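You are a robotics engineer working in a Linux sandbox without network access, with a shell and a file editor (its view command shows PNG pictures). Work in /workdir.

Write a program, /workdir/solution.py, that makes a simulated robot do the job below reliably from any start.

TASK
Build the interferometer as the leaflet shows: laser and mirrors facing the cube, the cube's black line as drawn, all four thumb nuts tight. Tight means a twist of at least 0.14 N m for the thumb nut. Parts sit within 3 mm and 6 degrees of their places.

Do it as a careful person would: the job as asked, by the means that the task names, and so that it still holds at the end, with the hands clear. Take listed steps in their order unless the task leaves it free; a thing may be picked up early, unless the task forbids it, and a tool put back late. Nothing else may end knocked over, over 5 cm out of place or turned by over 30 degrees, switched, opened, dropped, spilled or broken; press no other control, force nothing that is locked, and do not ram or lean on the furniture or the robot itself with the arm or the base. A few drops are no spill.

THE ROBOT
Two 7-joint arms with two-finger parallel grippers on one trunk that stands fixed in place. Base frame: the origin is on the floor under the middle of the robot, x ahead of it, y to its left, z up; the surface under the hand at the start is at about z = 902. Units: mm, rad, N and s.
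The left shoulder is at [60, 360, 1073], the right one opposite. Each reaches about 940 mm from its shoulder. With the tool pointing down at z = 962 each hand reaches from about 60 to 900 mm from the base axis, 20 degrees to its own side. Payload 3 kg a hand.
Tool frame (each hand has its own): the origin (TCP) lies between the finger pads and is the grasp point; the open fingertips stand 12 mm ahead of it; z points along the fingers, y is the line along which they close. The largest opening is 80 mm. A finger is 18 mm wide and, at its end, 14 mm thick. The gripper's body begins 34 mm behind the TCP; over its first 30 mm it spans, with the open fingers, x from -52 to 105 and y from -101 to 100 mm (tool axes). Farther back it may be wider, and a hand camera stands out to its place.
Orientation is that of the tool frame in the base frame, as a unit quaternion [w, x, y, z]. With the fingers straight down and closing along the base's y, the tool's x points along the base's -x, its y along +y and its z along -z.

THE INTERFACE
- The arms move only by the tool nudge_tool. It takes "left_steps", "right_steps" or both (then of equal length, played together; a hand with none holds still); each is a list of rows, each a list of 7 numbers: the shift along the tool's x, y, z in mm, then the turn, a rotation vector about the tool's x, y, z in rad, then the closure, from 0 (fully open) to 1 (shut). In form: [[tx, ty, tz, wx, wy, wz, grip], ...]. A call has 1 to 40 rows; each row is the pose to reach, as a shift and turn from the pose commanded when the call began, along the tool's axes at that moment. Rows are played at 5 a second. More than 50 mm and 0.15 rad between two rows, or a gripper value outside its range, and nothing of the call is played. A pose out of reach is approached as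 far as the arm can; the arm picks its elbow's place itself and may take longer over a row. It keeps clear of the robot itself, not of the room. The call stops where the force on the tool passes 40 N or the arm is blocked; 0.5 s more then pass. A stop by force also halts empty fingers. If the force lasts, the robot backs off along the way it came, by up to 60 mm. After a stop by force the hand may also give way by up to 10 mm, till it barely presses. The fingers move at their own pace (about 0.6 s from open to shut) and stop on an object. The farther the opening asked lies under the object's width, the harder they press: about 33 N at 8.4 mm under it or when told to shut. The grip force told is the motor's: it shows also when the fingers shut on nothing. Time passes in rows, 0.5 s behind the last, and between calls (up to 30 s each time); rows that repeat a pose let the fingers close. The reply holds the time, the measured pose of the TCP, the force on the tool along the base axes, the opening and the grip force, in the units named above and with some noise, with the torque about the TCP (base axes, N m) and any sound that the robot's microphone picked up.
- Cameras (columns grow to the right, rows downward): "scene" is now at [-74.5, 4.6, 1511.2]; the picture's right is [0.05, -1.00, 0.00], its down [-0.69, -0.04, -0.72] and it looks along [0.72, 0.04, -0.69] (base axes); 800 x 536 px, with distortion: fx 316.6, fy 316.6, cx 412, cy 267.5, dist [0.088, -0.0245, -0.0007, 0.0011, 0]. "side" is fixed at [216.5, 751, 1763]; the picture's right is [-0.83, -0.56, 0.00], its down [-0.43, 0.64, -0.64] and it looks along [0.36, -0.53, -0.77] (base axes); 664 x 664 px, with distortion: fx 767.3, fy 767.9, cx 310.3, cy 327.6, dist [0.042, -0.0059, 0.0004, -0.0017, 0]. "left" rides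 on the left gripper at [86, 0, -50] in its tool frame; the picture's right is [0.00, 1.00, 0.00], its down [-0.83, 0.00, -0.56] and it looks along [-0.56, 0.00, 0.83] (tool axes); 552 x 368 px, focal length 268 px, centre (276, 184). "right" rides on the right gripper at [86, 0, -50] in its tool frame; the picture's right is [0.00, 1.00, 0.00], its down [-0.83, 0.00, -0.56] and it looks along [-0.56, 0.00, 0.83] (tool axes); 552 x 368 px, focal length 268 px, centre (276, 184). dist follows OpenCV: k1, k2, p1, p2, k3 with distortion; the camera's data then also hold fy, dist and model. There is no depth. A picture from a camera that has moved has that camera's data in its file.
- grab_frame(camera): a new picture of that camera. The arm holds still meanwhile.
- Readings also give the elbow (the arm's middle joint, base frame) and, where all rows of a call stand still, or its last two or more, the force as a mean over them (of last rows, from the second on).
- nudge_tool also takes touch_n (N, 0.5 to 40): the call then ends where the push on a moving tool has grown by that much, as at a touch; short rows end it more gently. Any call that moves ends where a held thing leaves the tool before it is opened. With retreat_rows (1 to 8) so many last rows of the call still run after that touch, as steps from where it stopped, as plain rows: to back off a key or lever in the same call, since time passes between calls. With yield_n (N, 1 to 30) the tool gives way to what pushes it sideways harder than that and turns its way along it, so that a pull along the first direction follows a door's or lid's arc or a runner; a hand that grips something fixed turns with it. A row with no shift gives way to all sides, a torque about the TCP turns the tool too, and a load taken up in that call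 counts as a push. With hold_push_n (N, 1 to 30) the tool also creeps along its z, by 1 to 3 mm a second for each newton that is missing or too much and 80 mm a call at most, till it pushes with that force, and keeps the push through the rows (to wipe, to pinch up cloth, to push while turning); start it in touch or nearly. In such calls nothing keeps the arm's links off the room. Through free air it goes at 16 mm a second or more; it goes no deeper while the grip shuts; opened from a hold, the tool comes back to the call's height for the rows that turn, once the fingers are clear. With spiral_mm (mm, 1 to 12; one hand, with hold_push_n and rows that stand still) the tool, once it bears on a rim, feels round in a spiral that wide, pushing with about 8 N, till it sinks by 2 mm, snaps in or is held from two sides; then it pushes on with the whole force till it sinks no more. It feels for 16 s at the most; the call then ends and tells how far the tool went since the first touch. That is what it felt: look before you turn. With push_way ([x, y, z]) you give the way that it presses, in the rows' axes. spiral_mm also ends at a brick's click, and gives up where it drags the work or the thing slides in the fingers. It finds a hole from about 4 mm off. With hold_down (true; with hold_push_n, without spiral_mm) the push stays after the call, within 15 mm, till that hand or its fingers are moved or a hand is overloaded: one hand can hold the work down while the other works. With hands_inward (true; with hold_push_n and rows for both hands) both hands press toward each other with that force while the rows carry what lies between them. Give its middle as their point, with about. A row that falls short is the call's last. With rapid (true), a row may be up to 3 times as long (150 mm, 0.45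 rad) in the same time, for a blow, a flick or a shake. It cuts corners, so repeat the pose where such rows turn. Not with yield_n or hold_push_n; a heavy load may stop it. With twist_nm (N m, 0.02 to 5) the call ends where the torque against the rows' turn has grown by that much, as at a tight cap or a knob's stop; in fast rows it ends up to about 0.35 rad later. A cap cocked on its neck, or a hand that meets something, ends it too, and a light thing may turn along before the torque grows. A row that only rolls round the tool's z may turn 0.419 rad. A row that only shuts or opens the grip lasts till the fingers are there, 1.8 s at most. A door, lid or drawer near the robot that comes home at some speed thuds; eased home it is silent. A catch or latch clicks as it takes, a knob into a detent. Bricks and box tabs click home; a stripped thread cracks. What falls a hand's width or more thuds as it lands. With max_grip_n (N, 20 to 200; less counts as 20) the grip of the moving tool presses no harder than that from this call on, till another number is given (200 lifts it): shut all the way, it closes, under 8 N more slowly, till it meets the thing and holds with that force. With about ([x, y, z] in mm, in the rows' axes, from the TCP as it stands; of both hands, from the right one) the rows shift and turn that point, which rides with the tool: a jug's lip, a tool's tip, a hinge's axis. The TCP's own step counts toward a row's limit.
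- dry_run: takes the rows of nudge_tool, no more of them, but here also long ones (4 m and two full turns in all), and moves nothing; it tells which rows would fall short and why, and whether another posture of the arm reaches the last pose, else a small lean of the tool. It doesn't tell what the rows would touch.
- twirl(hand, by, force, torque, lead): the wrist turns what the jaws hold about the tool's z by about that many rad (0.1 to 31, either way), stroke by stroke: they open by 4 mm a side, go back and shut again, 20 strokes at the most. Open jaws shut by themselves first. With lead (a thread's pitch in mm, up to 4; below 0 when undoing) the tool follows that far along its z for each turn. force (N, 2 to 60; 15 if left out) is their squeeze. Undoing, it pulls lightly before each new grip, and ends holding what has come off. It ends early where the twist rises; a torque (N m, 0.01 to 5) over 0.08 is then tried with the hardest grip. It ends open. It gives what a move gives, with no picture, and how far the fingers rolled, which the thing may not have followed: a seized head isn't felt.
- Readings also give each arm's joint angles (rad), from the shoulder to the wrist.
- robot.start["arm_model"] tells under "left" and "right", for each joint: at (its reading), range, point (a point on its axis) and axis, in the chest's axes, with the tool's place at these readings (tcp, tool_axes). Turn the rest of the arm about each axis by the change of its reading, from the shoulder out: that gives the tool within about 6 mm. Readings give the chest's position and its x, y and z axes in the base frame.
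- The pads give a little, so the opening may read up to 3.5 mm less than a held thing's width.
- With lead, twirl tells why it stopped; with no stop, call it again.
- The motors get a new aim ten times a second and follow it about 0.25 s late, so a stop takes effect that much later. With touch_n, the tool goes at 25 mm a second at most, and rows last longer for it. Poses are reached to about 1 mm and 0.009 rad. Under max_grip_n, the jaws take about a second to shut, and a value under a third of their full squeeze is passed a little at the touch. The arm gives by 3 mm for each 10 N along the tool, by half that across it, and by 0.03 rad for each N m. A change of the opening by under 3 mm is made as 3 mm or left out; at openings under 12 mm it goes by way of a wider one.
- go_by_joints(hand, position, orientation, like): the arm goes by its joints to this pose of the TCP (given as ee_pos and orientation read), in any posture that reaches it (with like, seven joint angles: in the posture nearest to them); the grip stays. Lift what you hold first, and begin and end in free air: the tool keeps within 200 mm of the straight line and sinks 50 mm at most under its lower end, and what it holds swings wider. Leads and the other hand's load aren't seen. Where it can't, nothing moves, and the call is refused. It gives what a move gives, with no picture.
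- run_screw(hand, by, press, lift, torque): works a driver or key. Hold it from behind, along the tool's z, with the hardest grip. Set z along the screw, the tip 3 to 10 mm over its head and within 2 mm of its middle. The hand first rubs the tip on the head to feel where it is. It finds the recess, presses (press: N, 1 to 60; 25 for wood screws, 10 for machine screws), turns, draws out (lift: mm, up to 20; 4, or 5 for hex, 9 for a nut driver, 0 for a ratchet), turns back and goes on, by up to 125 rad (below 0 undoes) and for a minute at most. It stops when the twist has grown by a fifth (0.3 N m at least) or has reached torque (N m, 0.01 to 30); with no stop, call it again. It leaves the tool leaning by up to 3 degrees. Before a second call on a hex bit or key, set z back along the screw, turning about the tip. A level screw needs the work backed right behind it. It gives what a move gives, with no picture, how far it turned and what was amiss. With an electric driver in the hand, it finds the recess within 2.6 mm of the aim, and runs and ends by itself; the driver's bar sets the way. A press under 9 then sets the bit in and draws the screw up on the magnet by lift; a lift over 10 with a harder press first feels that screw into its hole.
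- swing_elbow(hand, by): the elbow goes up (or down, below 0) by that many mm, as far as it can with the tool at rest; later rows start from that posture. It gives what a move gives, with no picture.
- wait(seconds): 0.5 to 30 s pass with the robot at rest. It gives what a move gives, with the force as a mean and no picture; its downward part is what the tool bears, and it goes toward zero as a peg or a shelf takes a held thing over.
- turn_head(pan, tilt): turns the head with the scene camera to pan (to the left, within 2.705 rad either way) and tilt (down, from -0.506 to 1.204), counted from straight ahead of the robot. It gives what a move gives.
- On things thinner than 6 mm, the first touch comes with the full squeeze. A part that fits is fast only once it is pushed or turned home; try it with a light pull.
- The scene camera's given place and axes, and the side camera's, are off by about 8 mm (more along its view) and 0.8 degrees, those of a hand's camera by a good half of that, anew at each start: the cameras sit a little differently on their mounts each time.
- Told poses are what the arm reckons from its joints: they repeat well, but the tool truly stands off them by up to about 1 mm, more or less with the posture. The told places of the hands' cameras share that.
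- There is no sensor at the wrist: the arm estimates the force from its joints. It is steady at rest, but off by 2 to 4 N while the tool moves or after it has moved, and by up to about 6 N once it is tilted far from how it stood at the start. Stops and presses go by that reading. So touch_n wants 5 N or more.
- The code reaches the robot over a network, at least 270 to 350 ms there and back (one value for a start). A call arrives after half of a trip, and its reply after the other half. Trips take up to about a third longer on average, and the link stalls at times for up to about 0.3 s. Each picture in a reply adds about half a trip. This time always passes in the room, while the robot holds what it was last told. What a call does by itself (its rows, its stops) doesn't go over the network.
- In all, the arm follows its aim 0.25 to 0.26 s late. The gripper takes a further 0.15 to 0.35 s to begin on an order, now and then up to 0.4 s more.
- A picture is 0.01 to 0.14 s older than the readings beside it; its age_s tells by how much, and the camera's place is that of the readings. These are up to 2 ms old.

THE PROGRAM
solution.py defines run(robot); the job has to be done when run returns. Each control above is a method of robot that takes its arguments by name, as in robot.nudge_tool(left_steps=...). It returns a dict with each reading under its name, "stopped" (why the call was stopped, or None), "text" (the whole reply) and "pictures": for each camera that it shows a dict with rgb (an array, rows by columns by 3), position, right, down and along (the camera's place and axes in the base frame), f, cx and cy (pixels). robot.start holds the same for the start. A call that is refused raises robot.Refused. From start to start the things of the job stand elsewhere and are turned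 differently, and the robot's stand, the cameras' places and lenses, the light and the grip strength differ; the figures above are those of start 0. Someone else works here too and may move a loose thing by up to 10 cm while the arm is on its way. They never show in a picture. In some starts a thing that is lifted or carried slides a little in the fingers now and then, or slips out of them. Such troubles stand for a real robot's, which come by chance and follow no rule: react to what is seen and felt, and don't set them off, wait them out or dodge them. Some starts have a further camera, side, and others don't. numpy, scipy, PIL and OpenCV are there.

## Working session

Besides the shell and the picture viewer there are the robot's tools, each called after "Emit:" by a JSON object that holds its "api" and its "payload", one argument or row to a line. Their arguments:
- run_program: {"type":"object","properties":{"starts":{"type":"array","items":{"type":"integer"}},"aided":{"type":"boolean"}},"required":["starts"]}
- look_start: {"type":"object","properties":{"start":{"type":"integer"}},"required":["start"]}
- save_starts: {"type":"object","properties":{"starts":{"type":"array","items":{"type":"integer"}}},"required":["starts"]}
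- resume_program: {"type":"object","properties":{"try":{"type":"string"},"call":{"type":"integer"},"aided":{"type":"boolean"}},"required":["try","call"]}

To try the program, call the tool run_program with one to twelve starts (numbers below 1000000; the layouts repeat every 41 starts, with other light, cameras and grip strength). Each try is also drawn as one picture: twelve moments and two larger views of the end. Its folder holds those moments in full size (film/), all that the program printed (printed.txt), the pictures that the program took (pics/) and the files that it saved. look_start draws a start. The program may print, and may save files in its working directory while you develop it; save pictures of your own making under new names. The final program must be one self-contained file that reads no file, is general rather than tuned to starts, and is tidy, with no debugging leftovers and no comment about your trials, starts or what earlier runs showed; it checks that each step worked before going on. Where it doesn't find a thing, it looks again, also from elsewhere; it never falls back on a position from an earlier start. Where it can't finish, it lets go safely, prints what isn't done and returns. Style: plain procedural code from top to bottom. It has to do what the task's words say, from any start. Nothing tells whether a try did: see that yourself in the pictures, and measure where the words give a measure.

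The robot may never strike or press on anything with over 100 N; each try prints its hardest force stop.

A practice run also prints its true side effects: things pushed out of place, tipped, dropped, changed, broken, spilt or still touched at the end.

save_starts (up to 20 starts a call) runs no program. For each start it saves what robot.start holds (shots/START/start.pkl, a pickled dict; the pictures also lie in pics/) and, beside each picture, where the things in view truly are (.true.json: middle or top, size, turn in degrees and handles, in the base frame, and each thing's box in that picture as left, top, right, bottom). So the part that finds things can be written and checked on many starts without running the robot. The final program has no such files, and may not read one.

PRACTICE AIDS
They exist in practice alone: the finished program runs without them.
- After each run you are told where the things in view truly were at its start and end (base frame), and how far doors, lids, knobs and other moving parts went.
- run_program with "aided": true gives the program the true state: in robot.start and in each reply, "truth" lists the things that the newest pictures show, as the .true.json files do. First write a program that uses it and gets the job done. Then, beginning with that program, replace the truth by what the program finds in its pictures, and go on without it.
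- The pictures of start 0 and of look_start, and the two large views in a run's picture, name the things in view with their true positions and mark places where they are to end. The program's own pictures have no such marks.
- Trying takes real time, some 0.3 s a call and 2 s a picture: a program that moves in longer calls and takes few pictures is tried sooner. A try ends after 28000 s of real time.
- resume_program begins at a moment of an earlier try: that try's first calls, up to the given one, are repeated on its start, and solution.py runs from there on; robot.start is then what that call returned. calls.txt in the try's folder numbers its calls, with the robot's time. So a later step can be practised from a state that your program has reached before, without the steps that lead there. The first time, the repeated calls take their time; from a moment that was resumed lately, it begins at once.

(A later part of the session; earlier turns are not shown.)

```bash
cd /workdir; ls; wc -l src/*.py; cat dev/final.sh; cat dev/build.sh
```

```text
dev
pics
runs
shots
solution.py
src
start0
v
    56 src/dev_tools.py
   189 src/p1.py
   125 src/p2.py
   187 src/p3.py
   215 src/p4.py
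   209 src/p5.py
   235 src/p6.py
   384 src/p7.py
   514 src/p8.py
    25 src/tail_collect.py
    39 src/tail_exp.py
     6 src/tail_step.py
     1 src/tail_stress.py
  2185 total
#!/bin/bash
# the tidy build: no development lines
cd /workdir/src; cat p[0-9]*.py | grep -v '# DEV$' > "${1:-/workdir/solution.py}"
#!/bin/bash
cd /workdir/src; cat p[0-9]*.py dev_tools.py > /workdir/dev/core.py; cat /workdir/dev/core.py "$@" > /workdir/solution.py
```

```bash
cd /workdir; cat src/p8.py
```

```text
# Looking round

IN_FRONT = upright(620, 0, 902 - MAT_LEVEL)
PLATE_LOOKS = [((10, 25), 330, 0, -.4), ((10, 25), 280, -1.1, -.2), ((20, 25), 290, .8, -.1), ((0, 0), 210, -.4, .15),
               ((-10, 40), 200, -1.7, -.4)]
BENCH_LOOKS = [(-220, 130), (-220, 400), (-30, 430), (-10, 260), (170, 290), (170, 450)]


def set_up(robot):
    start = robot.start
    world.update({'robot': robot, 'reading': dict(start), 'arm model': start['arm_model'], 'arms': {}, 'mount': {},
                  'chest': frame(np.transpose(start['chest axes']), start['chest position']),
                  'closure': dict.fromkeys(HANDS, 0.), 'failures': {hand: [] for hand in HANDS},
                  'plate': IN_FRONT, 'leaflet': IN_FRONT @ BEHIND_PLATE, 'rack': None, 'things': [],
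                  'plan': None, 'carrying': None})
    for hand in HANDS:
        places, axes, pose = skeleton(hand, np.array(start[hand + '_joint angles']))
        low, high = start['arm_model'][hand]['range'][6]
        world['arms'][hand] = (places[0], -np.sign(pose[:3, 2] @ axes[6]) * (low + high) / 2, (high - low) / 2)
        world['mount'][hand] = inv(tool(hand)) @ told_camera(start['pictures'][hand])


def find_plate():
    """Find the plate roughly with the head's camera, turning the head if it isn't seen clearly."""
    pictures = [world['robot'].start['pictures']['scene']]
    for pan in (0., .4, -.4, 0.):
        score, pose = guess_plate([make_view(picture, told_camera(picture)) for picture in pictures], IN_FRONT, 260)
        note('scene', score)  # DEV
        if score > .5:
            world.update(plate=pose, leaflet=pose @ BEHIND_PLATE)
            return
        command('turn_head', pan=pan, tilt=.8)
        pictures.append(command('grab_frame', camera='scene')['pictures']['scene'])
    raise LookupError('the base plate is not to be seen')


def calibrate(hand):
    """Look at the plate from several sides, and from more if it isn't made out well. Returns the views."""
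    views = []
    for swerve, enough in ((0, .87), (.4, .8), (-.4, .7)):
        for (x, y), distance, yaw, pitch in PLATE_LOOKS:
            views += look(hand, carry(world['plate'], [x, y, 0]), distance, side_of(hand) * yaw + swerve, pitch)
        rough = guess_plate(views, world['plate'], 48)[1]
        offsets = grid([-6, 0, 6], [-6, 0, 6], [-6, 0, 6]).reshape(-1, 3)[1::2]
        if fit_plate(hand, views, [rough @ upright(*offset) for offset in offsets], 10.) > enough:
            return views
    raise RuntimeError(f'the {hand} camera does not make out the plate')


def survey(hand):
    views = []
    for x, y in BENCH_LOOKS:
        place = carry(world['plate'], [x, 25 + side_of(hand) * y, 0])
        views += look(hand, place, 290, -.5 * azimuth(hand, place), -.3)
    return views


def take_stock():
    """Find the plate, calibrate both hand cameras on it, and find the leaflet and the parts."""
    world.update(rack=None, things=[])
    find_plate()
    close, heights, views = {}, [], []
    for hand in nearest_hands(world['plate'][:3, 3]):
        close[hand] = calibrate(hand)
        heights.append(world['plate'][2, 3])
        views += close[hand] + survey(hand)
    if np.ptp(heights) > 6:
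        raise RuntimeError('the two cameras disagree on the height of the plate')
    for hand in close:
        fit_plate(hand, close[hand], [raised(world['plate'], np.mean(heights) - world['plate'][2, 3])], .1)
    for view in views:
        view['camera'] = view['tool'] @ world['mount'][view['hand']]
    fit_leaflet(views)
    for kind, *_ in STEPS:
        slot = RACK_SLOTS[kind][len(missing(kind))] if kind in RACK_SLOTS else None
        thing = {'kind': kind, 'model': MODELS[kind], 'slot': slot, 'in rack': slot is not None, 'tight': False}
        world['things'].append(thing)
        forget(thing, world['plate'][:3, 3])
    for guess in reversed(examine(find_blobs(views, surroundings()), views, 'standing')):
        for thing in missing(guess['kind']) * is_possible(MODELS[guess['kind']], guess['pose']):
            forget(thing, guess['pose'][:3, 3])
    return True


def look_for(thing):
    """Search for a lost thing round its last place, with one hand and then with the other, and then everywhere."""
    views, doubtful, place = [], [], thing['last place']
    for hand in nearest_hands(place):
        close = look(hand, place, 240, -1.2) + look(hand, place, 240, 1.2) + look(hand, place, 330)
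        if close:
            views += close
            review(views, place)
            search_seats(thing, views)
            doubtful += identify(views, place, 150) if thing['pose'] is None else []
        if thing['pose'] is not None:
            break
    else:
        doubtful += identify(views + survey('left') + survey('right'), place, 900)
        for guess in sorted(doubtful, key=lambda guess: -guess['score']):
            if guess['score'] > .48 and guess['kind'] == thing['kind']:
                accept(guess)
    thing['sought'] = True


# Taking and placing

def lower(hand, level, pace=1.5, touch=8.):
    """Go straight down to a level until the hand meets something. Returns the level reached."""
    way = level - tool(hand)[2, 3]
    stopped = shift(hand, np.linspace(0, way * UP, int(abs(way) / pace) + 2)[1:], touch_n=touch)
    if stopped: note('   lower', stopped[:170], tool(hand)[2, 3] - level, world['reading'][hand + '_ft_force'])  # DEV
    reached = tool(hand)[2, 3]
    if not stopped and reached > level + 1.2:
        shift(hand, [(reached - level) * UP])
    return reached


def settle(hand, goal, point):
    """Bring a point that rides with the tool more exactly over its place than a single move does."""
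    play(hand, path(hand, tool(hand), goal))
    for _ in range(15):
        miss = carry(goal - tool(hand), point) * [1, 1, 0]
        miss *= abs(miss) > .2
        if not miss.any():
            break
        shift(hand, [2 * np.sign(miss), .7 * miss, .7 * miss])


def refit(thing, pose, views, reaches=(8, 5, 3, 2), **spreads):
    """Fit a thing to close views. Returns the share of its edges that match, and its pose."""
    result = fit([loose_body(thing['model'], pose, **spreads)], views, reaches, surroundings(thing), wobble=STEADY)
    if spreads.get('tilt') != .1: keep('fit', views[-1], [(thing['model'], result['poses'][0])])  # DEV
    note('  fit', world['n'], result['support'][0], result['seen'][0], tw(inv(pose) @ result['poses'][0]))  # DEV
    return result['support'][0], views[-1]['camera'] @ inv(result['cameras'][-1]) @ result['poses'][0]


def refit_placed(thing, pose, views):
    """Fit a thing where it was put, and at the heights at which it may be stuck over that. Returns the best fit."""
    support, found = refit(thing, pose, views)
    fits = [refit(thing, raised(pose, height), views, rise=2., tilt=.1) for height in range(5, 26, 5)]
    stuck = max(fits, key=lambda item: item[0])
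    return stuck if stuck[0] > support + (.2 if 'thread' in thing['model'] else .1) else (support, found)


def lose(thing, place):
    forget(thing, place)
    raise RuntimeError(f'the {thing["kind"]} is not where it should be')


def fit_held(thing, held, view, pivot, spreads):
    """Fit a held thing to a view from its hand. Returns the share of its edges that match, and its pose in the tool."""
    result = fit([(thing['model'], view['tool'] @ held, pivot, np.array(spreads))], [view], (10, 6, 4, 3, 2),
                 surroundings(thing), wobble=FIXED)
    note('  held', opening(view['hand']), result['support'][0], result['seen'][0], tw(inv(view['tool']) @ result['poses'][0] @ inv(thing['held'])))  # DEV
    return result['support'][0], inv(view['tool']) @ result['poses'][0]


def take(plan):
    """Pick a thing up and measure how it sits in the fingers."""
    hand, thing, hold = plan['hand'], plan['thing'], plan['hold']
    park(other_hand(hand))
    if world['closure'][hand] > 0:
        set_jaws(hand, 80)
    grasp = plan['start'] @ hold
    travel(hand, raised(grasp, max(60, world['plate'][2, 3] + 85 - grasp[2, 3])))
    arrange_elbow(hand, path(hand, tool(hand), grasp))
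    views = [snapshot(hand)]
    support, pose = refit(thing, plan['start'], views, (10, 6, 4, 3, 2), rise=.7)
    if support < .55:
        lose(thing, grasp[:3, 3])
    thing['pose'] = pose
    grasp, gap = pose @ hold, min(plan['width'] + OPEN_TO_TAKE, 80)
    set_jaws(hand, gap)
    play(hand, path(hand, tool(hand), raised(grasp, tool(hand)[2, 3] - grasp[2, 3] - 5)))
    if lower(hand, grasp[2, 3], 3.) > grasp[2, 3] + 2:
        lose(thing, grasp[:3, 3])
    support, pose = refit(thing, pose, views + [snapshot(hand)], (5, 3, 2, 2), rise=1.)
    set_jaws(hand, 0)
    if not -4 - 40 * plan['skew'] < opening(hand) - plan['width'] < 2:
        set_jaws(hand, gap)
        lose(thing, grasp[:3, 3])
    offset = twist_to_frame(frame_to_twist(inv(tool(hand)) @ pose @ hold) * [1, 0, 1, 0, 1, 0])
    thing.update({'pose': None, 'in rack': False, 'held': offset @ inv(hold)})
    world['carrying'] = plan
    view = snapshot(hand)
    dump_hold('take', view, thing)  # DEV
    level = view['tool'] @ frame(turn([0, np.arctan2(view['tool'][2, 0], view['tool'][2, 2]), 0]))
    thing['support'], thing['held'] = fit_held(thing, thing['held'], view, level, [.8, .4, .15, .007, .015, .007])
    keep('held', view, [(thing['model'], view['tool'] @ thing['held'])])  # DEV
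    lifts = np.arange(25, 101, 15)
    lifted = [raised(tool(hand) @ thing['held'], lift) for lift in lifts]
    free = clearance(height_maps(), lifted, thing['model']['edges'][:, :3]) > 0
    if STRESS: world['drop in'] = world['dice'].integers(1, 38) if world['dice'].random() < STRESS / (1 + 2 * thing.get('drops', 0)) else None  # DEV
    go_up(hand, lifts[free.argmax()])


def check_hold(hand, thing):
    """Take a picture of the held thing and follow it if it has slid in the fingers. Returns the view."""
    view, model = snapshot(hand), thing['model']
    dump_hold('check', view, thing)  # DEV
    support, held = fit_held(thing, thing['held'], view, view['tool'], [.4, .3, .4, .007, .015, .007])
    change = frame_to_twist(held @ inv(thing['held']))
    if support < .8 * thing['support'] or norm(change[:3]) > .8 or norm(change[3:]) > .03:
        shifts = grid(np.arange(-6, 7), [0], np.arange(-3, 4)).reshape(-1, 3)
        tries = []
        for sunk, angle in itertools.product(np.arange(0, 43, 6), np.arange(-.6, .61, .06)):
            pose = raised(view['tool'] @ frame(turn([0, angle, 0])) @ thing['held'], -sunk)
            scores = edge_scores(model, pose, shifts @ view['tool'][:3, :3].T, [view], surroundings(thing))
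            tries.append((scores.max(), frame(EYE, shifts[scores.argmax()]) @ inv(view['tool']) @ pose))
        guesses = [thing['held']] + [guess for _, guess in sorted(tries, key=lambda item: -item[0])[:6]]
        fits = [fit_held(thing, guess, view, view['tool'], [3, .3, 3, .01, .1, .01]) for guess in guesses]
        support, held = max(fits + [(support + .04, held)], key=lambda item: item[0])
        keep('slid', view, [(thing['model'], view['tool'] @ held)])  # DEV
        note('  SLID', world['n'], support, tw(held @ inv(thing['held'])))  # DEV
    if support < min(.4, .7 * thing['support']):
        raise RuntimeError(f'the {thing["kind"]} has shifted in the fingers')
    thing.update(held=held, support=support)
    return view


def sight_target(views, target, base, load=()):
    """Where the arm has to take a place on the plate to be, judged from the plate and the parts on it."""
    bodies = [(PLATE, world['plate'], world['plate'], FIXED)]
    bodies += [loose_body(thing['model'], thing['pose'], .4, .1, .003) for thing in built_parts()]
    views = [dict(view, screens=view['screens'] + [(thing['model'], view['tool'] @ thing['held']) for thing in load])
             for view in views]
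    result = fit(bodies, views, (6, 4, 3, 2), wobble=STEADY, mount=ON_MOUNT)
    error = views[-1]['camera'] @ inv(result['cameras'][-1])
    t0 = target  # DEV
    for thing, pose in zip(built_parts(), result['poses'][1:]):
        if thing['step'] == base:
            target = pose @ inv(thing['pose']) @ target
    keep('above', views[-1], [(b[0], error @ p) for b, p in zip(bodies, result['poses'])] + [(t['model'], views[-1]['tool'] @ t['held']) for t in load])  # DEV
    note('  target', world['n'], result['support'][0], result['seen'][0], (error @ t0 - t0)[:3, 3], tw(inv(t0) @ target))  # DEV
    return error @ target


def insert(plan, depth, base):
    """Lower the held thing into its place. Returns that place as the arm reckons it, and the gap left under it."""
    hand, thing = plan['hand'], plan['thing']
    travel(hand, raised(plan['end'], depth + 45) @ inv(thing['held']), thing)
    arrange_elbow(hand, path(hand, tool(hand), plan['end'] @ inv(thing['held'])))
    views = [check_hold(hand, thing)]
    play(hand, path(hand, tool(hand), raised(plan['end'], depth + 7) @ inv(thing['held']), 12.))
    views.append(check_hold(hand, thing))
    target = sight_target(views, plan['end'], base, [thing])
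    goal = target @ inv(thing['held'])
    settle(hand, raised(goal, depth + 3), carry(thing['held'], thing['model'].get('meets', [0, 0, 0])))
    gap = lower(hand, goal[2, 3] - 3) - goal[2, 3]
    if gap > thing['model'].get('thread', 0) + 2.5:
        before = tool(hand)  # DEV
        shift(hand, np.zeros((2, 3)), hold_push_n=8., spiral_mm=3., push_way=(-tool(hand)[2, :3]).tolist())
        note('  SPIRAL', gap, world['last']['stopped'], (inv(before) @ tool(hand))[:3, 3], tw(inv(target) @ tool(hand) @ thing['held']))  # DEV
        gap = lower(hand, goal[2, 3] - 3) - goal[2, 3]
    note('  gap', gap, world['reading'][hand + '_ft_force'])  # DEV
    return target, gap


def let_go(plan, pose):
    """Open the fingers, rise, and look where the thing stands. Returns its pose."""
    hand, thing = plan['hand'], plan['thing']
    thing.update(pose=pose, held=None)
    world['carrying'] = None
    world['drop in'] = None  # DEV
    set_jaws(hand, plan['width'] + OPEN_TO_LEAVE)
    go_up(hand, 60)
    set_jaws(hand, 80)
    views = [snapshot(hand)]
    dump_hold('left' if plan['final'] else 'down', views[0], thing)  # DEV
    support, pose = refit_placed(thing, pose, views)
    if support < .5:
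        lose(thing, pose[:3, 3])
    thing['pose'] = right_way_round(thing['model'], pose, views, surroundings(thing), 8.)
    return thing['pose']


def set_down(plan):
    hand, thing = plan['hand'], plan['thing']
    goal = tipped(thing['model'], plan['end'], (plan['end'] @ inv(thing['held']))[None], plan['lean'])[0][0]
    travel(hand, raised(goal, 45), thing)
    lower(hand, goal[2, 3] - 4, 2.5)
    let_go(plan, plan['end'])


def sits_at(model, pose, target):
    """Whether a part's pose looks like the target. A nut may still stand on top of its thread."""
    miss, thread = carry(inv(target) @ pose, model['middle']) - model['middle'], model.get('thread', 0)
    miss[2] -= np.clip(miss[2], -3, thread)
    twist = 0 if thread else wrap(yaw_of(inv(target) @ pose), 2 * np.pi / model['turns'])
    return norm(miss) < 2.8 and norm([*swing(target[:3, 2], pose[:3, 2]), twist]) < (.12 if thread else .07)


def put(plan, number):
    """Put the held thing into its place on the plate and check that it sits there."""
    thing, (_, _, depth, base) = plan['thing'], STEPS[number]
    thread = thing['model'].get('thread', 0)
    for _ in range(3):
        target, gap = insert(plan, depth, base)
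        if gap < thread + 2.5:
            break
        go_up(plan['hand'], depth + 15 - gap)
    else:
        raise RuntimeError(f'the {thing["kind"]} does not go into its place')
    if not sits_at(thing['model'], let_go(plan, raised(target, thread)), target):
        raise RuntimeError(f'the {thing["kind"]} does not sit right')
    thing.update(pose=raised(plan['end'], thread), step=number)


# Screwing the nuts, whose thread has a pitch of 1 mm

TIGHT, NUT_OPENING = .14, 32


def plan_strokes(nut, seat):
    """The hand, first tool pose and length of the strokes that turn a nut clockwise."""
    maps, step = height_maps(nut), .1
    best = (0, None, None, 0)
    for hand, tilt in itertools.product(HANDS, np.arange(-.5, .51, .1)):
        hold = tool_pose([0, 0, 19], 0, [0, tilt, 0]) @ upright(0, 0, -3)
        poses = np.array([seat @ upright(0, 0, 0, -step * k) @ hold for k in range(90)])
        roll, room = posture(hand, poses)
        free = (room > 3) & (posture(hand, raised(poses, 60))[1] > 0) & (clearance(maps, poses, hand_points(34)) >= 3)
        for first in range(63):
            length = step * (np.append(free[first:first + 25], False).argmin() - 1)
            score = length - 3 * abs(tilt) - .05 * abs(roll[first] + length / 2) + .001 * room[first]
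            if length > .3 and score + 9 > best[0]:
                best = (score + 9, hand, poses[first], length)
    return best[1:]


def stroke(hand, start, stud, angle):
    """Let go of a nut, turn back, grip it and turn it clockwise by an angle."""
    world['closure'][hand] = 1 - NUT_OPENING / 80
    stopped = play(hand, [tool(hand), *path(hand, tool(hand), start)])
    world['closure'][hand] = 1.
    if stopped or play(hand, [about(stud, -part) @ tool(hand) for part in np.linspace(0, angle, int(angle / .14) + 2)]):
        raise RuntimeError('the hand met something while turning a nut')
    if abs(opening(hand) - 21) > 3:
        raise RuntimeError('the nut is not between the fingers')


def bears_twist(hand, start, angle):
    """Tighten a nut with the wrist's own torque limit. Returns whether the twist rose to that limit."""
    set_jaws(hand, NUT_OPENING)
    play(hand, path(hand, tool(hand), start))
    reply = command('twirl', hand=hand, by=angle, force=33., torque=TIGHT + .02)
    note('  twirl', reply['stopped'], opening(hand), tw(inv(start) @ tool(hand)), reply.get('sound', ''))  # DEV
    set_jaws(hand, NUT_OPENING)
    return 'rose to the torque' in (reply['stopped'] or '')


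def screw(nut, seat):
    """Run a nut down its stud, tighten it, and check its twist and its height."""
    hand, start, length = plan_strokes(nut, seat)
    if hand is None:
        raise RuntimeError('there is no room to turn the nut')
    note('  strokes', hand, length, np.degrees(np.arccos(-start[2, 2])))  # DEV
    park(other_hand(hand))
    travel(hand, raised(start, 50))
    arrange_elbow(hand, [start] + [about(seat[:3, 3], -angle) @ start for angle in np.arange(0, length, .2)])
    error = sight_target([snapshot(hand)], seat, None) @ inv(seat)
    start, stud = error @ start, (error @ seat)[:3, 3]
    set_jaws(hand, NUT_OPENING)
    play(hand, path(hand, tool(hand), raised(start, 45)))
    if lower(hand, start[2, 3], 3.) > start[2, 3] + 3:
        raise RuntimeError('the fingers do not get round the nut')
    for _ in range(int(2 * np.pi * (nut['pose'][2, 3] - seat[2, 3] + .3) / length) + 1):
        stroke(hand, start, stud, length)
    rises = 0
    for _ in range(8):
        rises += bears_twist(hand, start, min(length, .5))
        for _ in range(3):
            stroke(hand, start, stud, length)
        if rises == 2:
            break
    if VERIFY: verify_nut(hand, start, stud, length, rises)  # DEV
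    set_jaws(hand, NUT_OPENING)
    go_up(hand, 60)
    set_jaws(hand, 80)
    pose = refit(nut, error @ seat, [snapshot(hand)], slide=.2, rise=3.)[1]
    height = pose[2, 3] - stud[2]
    nut.update(pose=raised(seat, np.clip(height, .5, 6)), tight=rises > 0 and height < 1.5)
    if not nut['tight']:
        raise RuntimeError('the nut is not tight yet')
    nut['pose'] = seat


# The job

def recover():
    """After a mishap, set down what is still held, open the fingers and bring the hands up."""
    plan, world['carrying'] = world['carrying'], None
    if plan:
        hand, thing = plan['hand'], plan['thing']
        set_jaws(hand, 0)
        if opening(hand) > EMPTY:
            world['carrying'] = plan
            set_down(plan_set_down(plan))
        else:
            forget(thing, tool(hand)[:3, 3])
    for hand in HANDS:
        height = tool(hand)[2, 3] - world['plate'][2, 3]
        if world['closure'][hand] == 1:
            set_jaws(hand, opening(hand) + OPEN_TO_LEAVE)
        if height < 125:
            go_up(hand, 130 - height)


def work_on(number):
    """Do the next thing that a step of the leaflet needs. Returns whether the step is done."""
    kind, target = STEPS[number][0], world['plate'] @ STEPS[number][1]
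    thing = placed(number)
    if (STRESS or NOSCREW) and thing: thing['tight'] = True  # DEV
    world['number'] = number  # DEV
    if thing is None or (kind == 'thumb nut' and not thing['tight']): save_world(number)  # DEV
    if thing:
        if kind == 'thumb nut' and not thing['tight']:
            screw(thing, target)
        return True
    for thing in world['things']:
        if thing['pose'] is None and (thing['kind'] == kind or not thing['sought']):
            look_for(thing)
    for thing in world['things']:
        if thing['kind'] == kind and thing['pose'] is not None and sits_at(thing['model'], thing['pose'], target):
            thing.update(pose=raised(target, thing['model'].get('thread', 0)), step=number)
            return False
    plan = world['plan'] = plan_step(kind, target)
    note(number, plan['thing']['kind'], plan['hand'], plan['final'], plan['cost'], plan['width'], plan['hold'][:3, 3], 'tilts', np.degrees([np.arccos(-(plan[k] @ plan['hold'])[2, 2]) for k in ('start', 'end')]).round(), plan['lean'] or '', plan['skew'] or '')  # DEV
    take(plan)
    if plan['final']:
        put(plan, number)
    else:
        set_down(plan)
    world['plan'] = None
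    return False


def inspect():
    """Look over the finished work and forget the parts that aren't in their places."""
    hand = nearest_hands(world['plate'][:3, 3])[0]
    views = []
    for (x, y), yaw in (((0, 100), -1.2), ((0, 100), 1.2), ((30, -30), 1.2), ((30, -30), -1.2), ((20, 20), 0)):
        views += look(hand, carry(world['plate'], [x, y, 25]), 260, yaw)
    for k, view in enumerate(views): dump_hold(f'end{k}', view, world['things'][0])  # DEV
    bodies = [loose_body(thing['model'], thing['pose'], 1.5, 1.5, .02) for thing in built_parts()]
    result = fit(bodies + [(PLATE, world['plate'], world['plate'], FIXED)], views, (4, 3, 2, 2), mount=ON_MOUNT)
    views = [dict(view, camera=camera) for view, camera in zip(views, result['cameras'])]
    for thing in built_parts():
        support, pose = refit_placed(thing, thing['pose'], views)
        note('inspect', thing['step'], support, tw(inv(thing['pose']) @ pose))  # DEV
        if support < .35 or not sits_at(thing['model'], pose, thing['pose']):
            print(f'The {thing["kind"]} of step {thing["step"] + 1} has left its place.')
            forget(thing, thing['pose'][:3, 3])
    return True


def retire():
    for hand in HANDS:
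        park(hand)
    return True


def persist(action, *arguments):
    """Repeat an action until it is done, recovering from each mishap. Returns whether it got done."""
    patience, troubled = 30, False
    while patience > 0:
        patience -= 1
        try:
            if troubled:
                recover()
            troubled = False
            if action(*arguments):
                return True
        except (RuntimeError, LookupError, ValueError, cv2.error, world['robot'].Refused) as trouble:
            print(f'Trouble: {trouble}.')
            if type(trouble) in (KeyError, IndexError) or isinstance(trouble, (ValueError, cv2.error)) and not isinstance(trouble, world['robot'].Refused): raise  # DEV
            note(f'TROUBLE {arguments}: {trouble}', world['calls'], tw(inv(world['plate']) @ tool('left'))[:3], tw(inv(world['plate']) @ tool('right'))[:3])  # DEV
            plan, world['plan'], troubled = world['plan'], None, True
            patience -= 7 * isinstance(trouble, LookupError)
            if plan:
                stuck = world['carrying'] and opening(plan['hand']) > EMPTY
                world['failures'][plan['hand']].append(plan['end' if stuck else 'start'] @ plan['hold'])
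    return False


def undone():
    """What is left of the job, in words."""
    left = []
    for number, (kind, *_) in enumerate(STEPS):
        if placed(number) is None:
            left.append(f'step {number + 1}, the {kind}, is not in its place')
        elif kind == 'thumb nut' and not placed(number)['tight']:
            left.append(f'step {number + 1}, the {kind}, is not tight')
    return left


def build():
    if STRESS:  # DEV
        for number, (kind, _, _, base) in enumerate(STEPS):  # DEV
            base = {2: 0, 3: 1, 10: 9, 11: 10, 12: 10}.get(number, base)  # DEV
            if (base is None or placed(base)) and not persist(work_on, number): note('FAILED', number); persist(lambda: recover() or True)  # DEV
        return  # DEV
    for _ in range(3):
        if not all(persist(work_on, number) for number in range(len(STEPS))) or not persist(inspect) or not undone():
            return


def run(robot):
    set_up(robot)
    world['dice'] = np.random.default_rng(int(abs(robot.start['left_ee_pos'][0] * 1000 + robot.start['right_ee_pos'][1] * 77)) + SEED)  # DEV
    if persist(take_stock):
        build()
    persist(lambda: recover() or retire())
    print('Not done: ' + '; '.join(undone()) + '.' if undone() else 'The interferometer is built.')
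```

```bash
cd /workdir; cat src/p1.py src/p2.py
```

```text
"""Build a Michelson interferometer on its base plate with two arms and their hand cameras.

Every part has a small solid model. Fitting the models' edges to pictures calibrates the cameras, finds the parts,
measures how a part sits in the fingers and checks each finished step. Units: mm, rad, N.
"""
import itertools

import cv2
import numpy as np
from scipy.spatial import ConvexHull
from scipy.spatial.transform import Rotation

inv = np.linalg.inv
norm = np.linalg.norm
EYE = np.eye(3)
UP = EYE[2]
HANDS = ('left', 'right')
world = {}


# Frames

def frame(rotation=EYE, origin=(0, 0, 0)):
    """A pose as a 4 x 4 matrix."""
    out = np.eye(4)
    out[:3, :3] = rotation
    out[:3, 3] = origin
    return out


def turn(vector):
    return cv2.Rodrigues(np.array(vector, float))[0]


def upright(x, y, z, yaw=0.):
    return frame(turn([0, 0, yaw]), (x, y, z))


def raised(pose, height):
    return upright(0, 0, height) @ pose


def about(place, angle):
    """The turn about the vertical line through a place."""
    return upright(*place, angle) @ upright(*-place)


def twist_to_frame(twist):
    return frame(turn(twist[3:]), twist[:3])


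def frame_to_twist(pose):
    return np.r_[pose[:3, 3], Rotation.from_matrix(pose[:3, :3]).as_rotvec()]


def carry(pose, points):
    """Points given in a pose's frame, expressed in the frame that the pose is given in."""
    return np.asarray(points, float) @ pose[:3, :3].T + pose[:3, 3]


def yaw_of(pose):
    return np.arctan2(pose[1, 0] - pose[0, 1], pose[0, 0] + pose[1, 1])


def wrap(angle, period=2 * np.pi):
    return (angle + period / 2) % period - period / 2


def unit(vectors):
    return vectors / np.maximum(norm(vectors, axis=-1, keepdims=True), 1e-9)


def dot(a, b):
    return (a * b).sum(-1, keepdims=True)


def swing(start, end):
    """The smallest rotation vector that takes one direction into another."""
    axis = np.cross(start, end)
    return (unit(axis) if norm(axis) > 1e-6 else EYE[0]) * np.arctan2(norm(axis), np.dot(start, end))


def grid(*axes):
    return np.stack(np.meshgrid(*axes, indexing='ij'), -1).astype(float)


# Solid models

def mirrored(box, axes):
    """A box (x0, x1, y0, y1, z0, z1) together with its mirror images along the given axes."""
    boxes = [list(box)]
    for axis in axes:
        boxes += [b[:2 * axis] + [-b[2 * axis + 1], -b[2 * axis]] + b[2 * axis + 2:] for b in boxes]
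    return boxes


def inside(model, points, margin=0.):
    boxes = model['boxes']
    hit = ((points[:, None] > boxes[:, :, 0] - margin) & (points[:, None] < boxes[:, :, 1] + margin)).all(2).any(1)
    for axis, centre, radius, low, high in model['rods']:
        across = norm(np.delete(points, axis, 1) - centre, axis=1)
        hit |= (across < radius + margin) & (points[:, axis] > low - margin) & (points[:, axis] < high + margin)
    return hit


def circle(axis, centre, radius, level, count):
    """Points, tangents and outward directions round a circle."""
    angles = (np.arange(count) + .5) * 2 * np.pi / count
    first, second = np.delete(EYE, axis, 0)
    radial = np.outer(np.cos(angles), first) + np.outer(np.sin(angles), second)
    middle = np.insert(np.array(centre, float), axis, level)
    return middle + radius * radial, np.cross(EYE[axis], radial), radial


CONVEX, CONCAVE, FLAT, OUTLINE, LINE = range(5)


def make_model(boxes=(), rods=(), holes=(), marks=(), spacing=2., fewest=1, **more):
    """A body made of boxes and rods, with samples of its edges, hole rims and printed marks.

    A rod is (axis, centre, radius, low, high), a hole (axis, centre, radius, level, side) and a mark
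    (start, end, face normal, type). An edge sample holds place, direction, the normals of two faces and its type.
    """
    model = dict(boxes=np.array(boxes, float).reshape(-1, 3, 2), rods=list(rods), **more)
    rows = []
    for box, axis, i, j in itertools.product(model['boxes'], range(3), (0, 1), (0, 1)):
        a, b = [k for k in range(3) if k != axis]
        count = max(fewest, round((box[axis, 1] - box[axis, 0]) / spacing))
        points = np.empty((count, 3))
        points[:, axis] = box[axis, 0] + (np.arange(count) + .5) / count * (box[axis, 1] - box[axis, 0])
        points[:, a], points[:, b] = box[a, i], box[b, j]
        n1, n2 = EYE[a] * (2 * i - 1), EYE[b] * (2 * j - 1)
        beside1, beside2, across = [inside(model, points + .2 * way) for way in (n1 - n2, n2 - n1, n1 + n2)]
        for keep, m1, m2, sort in ((~beside1 & ~beside2 & ~across, n1, n2, CONVEX),
                                   (beside1 & ~beside2 & across, -n1, n2, CONCAVE),
                                   (~beside1 & beside2 & across, n1, -n2, CONCAVE)):
            rows += [np.r_[point, EYE[axis], m1, m2, sort] for point in points[keep]]
    model['pieces'] = [grid(*box).reshape(-1, 3) for box in model['boxes']]
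    for axis, centre, radius, low, high in model['rods']:
        model['pieces'].append(np.vstack([circle(axis, centre, radius, level, 24)[0] for level in (low, high)]))
        for level, side in ((low, -1), (high, 1)):
            for point, way, out in zip(*circle(axis, centre, radius, level, max(10, round(8 * radius / spacing)))):
                if not inside(model, (point + .2 * (out + side * EYE[axis]))[None])[0]:
                    rows.append(np.r_[point, way, out, side * EYE[axis], CONVEX])
    for axis, centre, radius, level, side in holes:
        for point, way, _ in zip(*circle(axis, centre, radius, level, max(14, round(8 * radius / spacing)))):
            rows.append(np.r_[point, way, side * EYE[axis], side * EYE[axis], FLAT])
    for start, end, normal, sort in marks:
        along = np.subtract(end, start)
        count = max(1, round(norm(along) / spacing))
        rows += [np.r_[start + along * (k + .5) / count, unit(along), normal, normal, sort] for k in range(count)]
    model['edges'] = np.array(rows).reshape(-1, 13)
    model['corners'] = np.vstack(model['pieces'])
    model['middle'] = (model['corners'].min(0) + model['corners'].max(0)) / 2
    model['radius'] = norm(model['corners'] - model['middle'], axis=1).max()
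    return model


def filling(model):
    """Points spread evenly through a model's body."""
    if 'filling' not in model:
        cells = grid(*np.linspace(model['corners'].min(0), model['corners'].max(0), 25).T).reshape(-1, 3)
        model['filling'] = cells[inside(model, cells)]
    return model['filling']


def centre_of_mass(model):
    if 'centre of mass' not in model:
        model['centre of mass'] = filling(model).mean(0)
    return model['centre of mass']


def blocked(model, points, eye):
    """Which of the points the model hides from the eye (all in the model's frame)."""
    rays = eye - points
    rays = np.where(abs(rays) < 1e-9, 1e-9, rays)
    spans = (model['boxes'][None] - points[:, None, :, None]) / rays[:, None, :, None]
    enter, leave = spans.min(3).max(2), spans.max(3).min(2)
    hit = ((enter < leave) & (leave > 0) & (enter < 1)).any(1)
    for axis, centre, radius, low, high in model['rods']:
        offset, way = np.delete(points, axis, 1) - centre, np.delete(rays, axis, 1)
        a, b = (way ** 2).sum(1), (offset * way).sum(1)
        root = np.sqrt(np.maximum(b * b - a * ((offset ** 2).sum(1) - radius ** 2), 0))
        ends = (np.array([low, high]) - points[:, axis, None]) / rays[:, axis, None]
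        enter, leave = np.maximum((-b - root) / a, ends.min(1)), np.minimum((-b + root) / a, ends.max(1))
        hit |= (enter < leave) & (leave > 0) & (enter < 1)
    return hit


# The kit. Each part's origin is the middle of its underside. 'turns' is its symmetry about z. A 'marked' part has
# faces that differ only in their marks. 'meets' is where a part first meets its seat, and 'thread' how far a nut
# is screwed down. A grip is a closing axis and the box that can be pinched along it.

def through(places, top, radius=3.5):
    """Both rims of upright holes through a part."""
    return [(2, place, radius, level, side) for place in places for level, side in ((0, -1), (top, 1))]


def make_cell(colour, turns, optic_sides):
    body = (-4.5, 4.5, -20, 20, 0, 54)
    return make_model([body], holes=[(0, (0, 20), 13.5, 4.5 * side, side) for side in optic_sides],
                      fewest=18, colour=colour, turns=turns, marked=True,
                      grips=[(0, body[:4] + (38, 54)), (0, body[:4] + (0, 4)), (1, body)])


CUBE = (-12.7, 12.7, -12.7, 12.7, 0, 25.4)
TRIANGLE = [(14, -8.3, 28), (14, 8.3, 28), (28.4, 0, 28)]
MODELS = {
    'cell mount': make_model(
        [(-37.5, 37.4, -19.8, 19.8, 0, 10), (-37.5, -20, -23.8, 23.8, 10, 19.7), (-23.9, -20, -20.6, 20.6, 19.7, 45)]
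        + mirrored((-37.5, -20, 20.6, 23.8, 19.7, 45), [1]) + mirrored((-37.5, -34, 15.4, 20.6, 19.7, 45), [1]),
        [(0, (-13.9, 37), 4.8, -20, -11), (0, (13.8, 25), 4.8, -20, -11)], through([(-4.4, 0), (23.6, 0)], 10),
        colour='black', turns=1, meets=(23.6, 0, 0),
        grips=[(1, (-37.5, -20, -24, 24, 10, 45)), (1, (-5, 37, -20, 20, 0, 10)), (0, (-37.7, -19.7, -24, 24, 10, 45)),
               (2, (-5, 37, -20, 20, 0, 10))]),
    'lens holder': make_model(
        [(-11.8, 11.8, -23.85, 23.85, 0, 20)] + mirrored((-8.85, 8.85, 20.6, 23.85, 20, 45), [1])
        + mirrored((5.1, 8.85, 15.3, 20.6, 20, 45), [0, 1]), holes=through([(0, -14), (0, 14)], 20),
        colour='black', turns=2,
        grips=[(1, (-9, 9, -24, 24, 0, 45)), (0, (-12, 12, -24, 24, 0, 20)), (0, (-9, 9, -24, 24, 30, 45))]),
    'prism table': make_model(
        [(-16.4, 16.4, -27, 27, 0, 27.3)] + mirrored((13.5, 16.3, -16.3, 16.3, 27.3, 32), [0])
        + mirrored((-13.5, 13.5, 13.5, 16.3, 27.3, 32), [1]), holes=through([(0, -21), (0, 21)], 27.3),
        colour='brass', turns=2, grips=[(0, (-16.5, 16.5, -27, 27, 0, 32)), (1, (-16.5, 16.5, -27, 27, 0, 27))]),
    'splitter cube': make_model(
        [CUBE],
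        marks=[((-11 + side, -11 - side, 25.4), (11 + side, 11 - side, 25.4), UP, FLAT) for side in (-1.05, 1.05)],
        colour='white', turns=2, marked=True, grips=[(axis, CUBE) for axis in range(3)]),
    'viewing screen': make_model(
        [(-40, 40, -12, 12, 0, 11.5), (-26, 26, -2, 2, 11.5, 68)], holes=through([(-32.5, 0), (32.5, 0)], 11.5),
        colour='white', coloured_above=12, turns=2,
        grips=[(1, (-26, 26, -2, 2, 25, 68)), (0, (-26, 26, -2, 2, 20, 68)), (1, (-40, 40, -12, 12, 0, 11.5))]),
    'laser riser': make_model(
        [(-35.9, 35.9, -29.5, 29.5, 0, 26.1)] + mirrored((33, 35.9, -17.5, 17.5, 26.1, 31), [0])
        + mirrored((14.3, 33, 14.75, 17.5, 26.1, 31), [0, 1]), holes=through([(0, -23.5), (0, 23.5)], 26.1),
        colour='slate', turns=2, grips=[(1, (-36, 36, -29.5, 29.5, 0, 26)), (0, (-36, 36, -29.5, 29.5, 0, 26))]),
    'laser head': make_model(
        [(-31.8, 31.8, -13.7, 13.7, 0, 28)], [(0, (0, 14), 6.8, 31.8, 39.5)],
        marks=[(TRIANGLE[k - 1], TRIANGLE[k], UP, FLAT) for k in range(3)], colour='green', turns=1, marked=True,
        grips=[(1, (-32, 32, -14, 14, 0, 28)), (2, (-32, 32, -14, 14, 0, 28)), (0, (-31.8, 39.5, -6, 6, 8, 20))]),
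    'clamp bridge': make_model(
        [(-8.8, 8.8, -30.9, 30.9, 28.5, 36)] + mirrored((-8.8, 8.8, 15.8, 30.9, 0, 28.5), [1]),
        holes=through([(0, -23.5), (0, 23.5)], 36), colour='orange', turns=2,
        grips=[(1, (-9, 9, -31, 31, 0, 36)), (0, (-9, 9, -31, 31, 0, 36))]),
    'thumb nut': make_model(
        rods=[(2, (0, 0), 6.5, 0, 9), (2, (0, 0), 10.6, 9, 21)], holes=through([(0, 0)], 21, 3), spacing=1.5,
        colour='brass', turns=24, thread=6, grips=[(1, (-5, 5, -11, 11, 9, 21))]),
    'mirror cell': make_cell('red', 1, [-1]),
    'lens cell': make_cell('blue', 2, [-1, 1]),
}
RACK_BOX, RACK_FLOOR = (-80, 80, -30, 30, 0, 20), 4
RACK_SLOTS = {'lens cell': [-55], 'mirror cell': [0, 55]}
RACK = make_model([RACK_BOX], spacing=4.)

# Colours as ranges of log(brightness / table's brightness), log(red / green) and log(green / blue).
COLOURS = {
    'red': [(-9, 9), (.62, 9), (-.2, .42)],
    'orange': [(-9, 9), (.42, .85), (.45, 9)],
    'brass': [(-9, 9), (.05, .4), (.4, 9)],
    'green': [(-9, 9), (-9, -.3), (.1, 9)],
    'blue': [(-9, 9), (-9, -.15), (-9, -.22)],
    'black': [(-9, 0), (-.25, .3), (-.25, .35)],
    'slate': [(.2, 1.6), (-.2, -.01), (-.15, .08)],
    'white': [(.4, 9), (-.3, .15), (-.1, .28)],
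}

# The bench in the plate's frame, whose origin is the red cross on its top face.
PLATE_AREA = (-100, 150, -150, 200)
MAT_AREAS = [(-125, 175, 220, 475), (-125, 175, -425, -170)]
WORK_AREA = (-380, 425, -531, 582)
POSTS, POST_RADIUS = [(-378, 610), (-378, -560)], 17
FURNITURE = [((-999, 999, 593, 999), 30), ((-999, 999, -999, -543), 30), ((440, 999, 360, 560), 200)] + [
    ((x - POST_RADIUS, x + POST_RADIUS, y - POST_RADIUS, y + POST_RADIUS), 999) for x, y in POSTS]
TABLE_LEVEL, MAT_LEVEL = -12., -10.
PINS = [(21, 0), (-21, 0), (14, 65), (-14, 65), (-73, 32.5), (-73, -32.5), (99.4, 0), (0, -99.4)]
STUDS = [((127.4, 0), 25), ((0, -127.4), 25), ((23.5, 147), 78), ((-23.5, 147), 78)]
PLATE_CORNERS = [(-99.5, -149.5, 0), (149.7, -149.5, 0), (149.7, 199.7, 0), (-99.5, 199.7, 0)]
PLATE = make_model(
    rods=[(2, pin, 3, 0, 8) for pin in PINS] + [(2, stud, 2.8, 0, top) for stud, top in STUDS], spacing=4.,
    marks=[(PLATE_CORNERS[k - 1], PLATE_CORNERS[k], turn([0, 0, k * np.pi / 2]) @ [1, 0, .2], FLAT) for k in range(4)]
    + [((-70, 0, 0), (73, 0, 0), UP, LINE), ((0, -73, 0), (0, 105, 0), UP, LINE)])
PLATE['edges'] = PLATE['edges'][PLATE['edges'][:, 12] != CONVEX]
PLATE['pieces'] = [piece + 2 * UP for piece in PLATE['pieces']]  # pins and studs end in tapered tips
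PLATE_BODY = make_model([PLATE_AREA + (TABLE_LEVEL, -.5)], spacing=100.)

# The leaflet leans back from its lower edge and stands on a sheet. It is looked for behind the plate.
LEAFLET_AREA = (-1, 205, -213, 213)
LEAFLET_LEAN = frame(turn([0, .525, 0]))
LEAFLET = make_model([(.5, 3, -210, 210, 0, 300)], spacing=6.)
LEAFLET['edges'] = LEAFLET['edges'][LEAFLET['edges'][:, 0] == .5]
BEHIND_PLATE = upright(184, 25, TABLE_LEVEL)

# The leaflet's steps: the part, its place, how far it is lowered from its first touch, and the step that it sits in.
QUARTER = np.pi / 2
STEPS = [
    ('cell mount', upright(103.8, 0, 0), 27, None),
    ('cell mount', upright(0, -103.8, 0, -QUARTER), 27, None),
    ('thumb nut', upright(127.4, 0, 10), 17, None),
    ('thumb nut', upright(0, -127.4, 10), 17, None),
    ('mirror cell', upright(74.9, 0, 20), 25, 0),
    ('mirror cell', upright(0, -74.9, 20, -QUARTER), 25, 1),
    ('prism table', upright(0, 0, 0, QUARTER), 10, None),
    ('splitter cube', upright(0, 0, 27.3, QUARTER), 5, 6),
    ('laser riser', upright(0, 147, 0, QUARTER), 80, None),
    ('laser head', upright(0, 147, 26.1, -QUARTER), 5, 8),
    ('clamp bridge', upright(0, 147, 26.1, QUARTER), 54, None),
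    ('thumb nut', upright(23.5, 147, 62.1), 18, None),
    ('thumb nut', upright(-23.5, 147, 62.1), 18, None),
    ('lens holder', upright(0, 65, 0, QUARTER), 10, None),
    ('lens cell', upright(0, 65, 20, QUARTER), 25, 13),
    ('viewing screen', upright(-73, 0, 0, QUARTER), 10, None),
]
```

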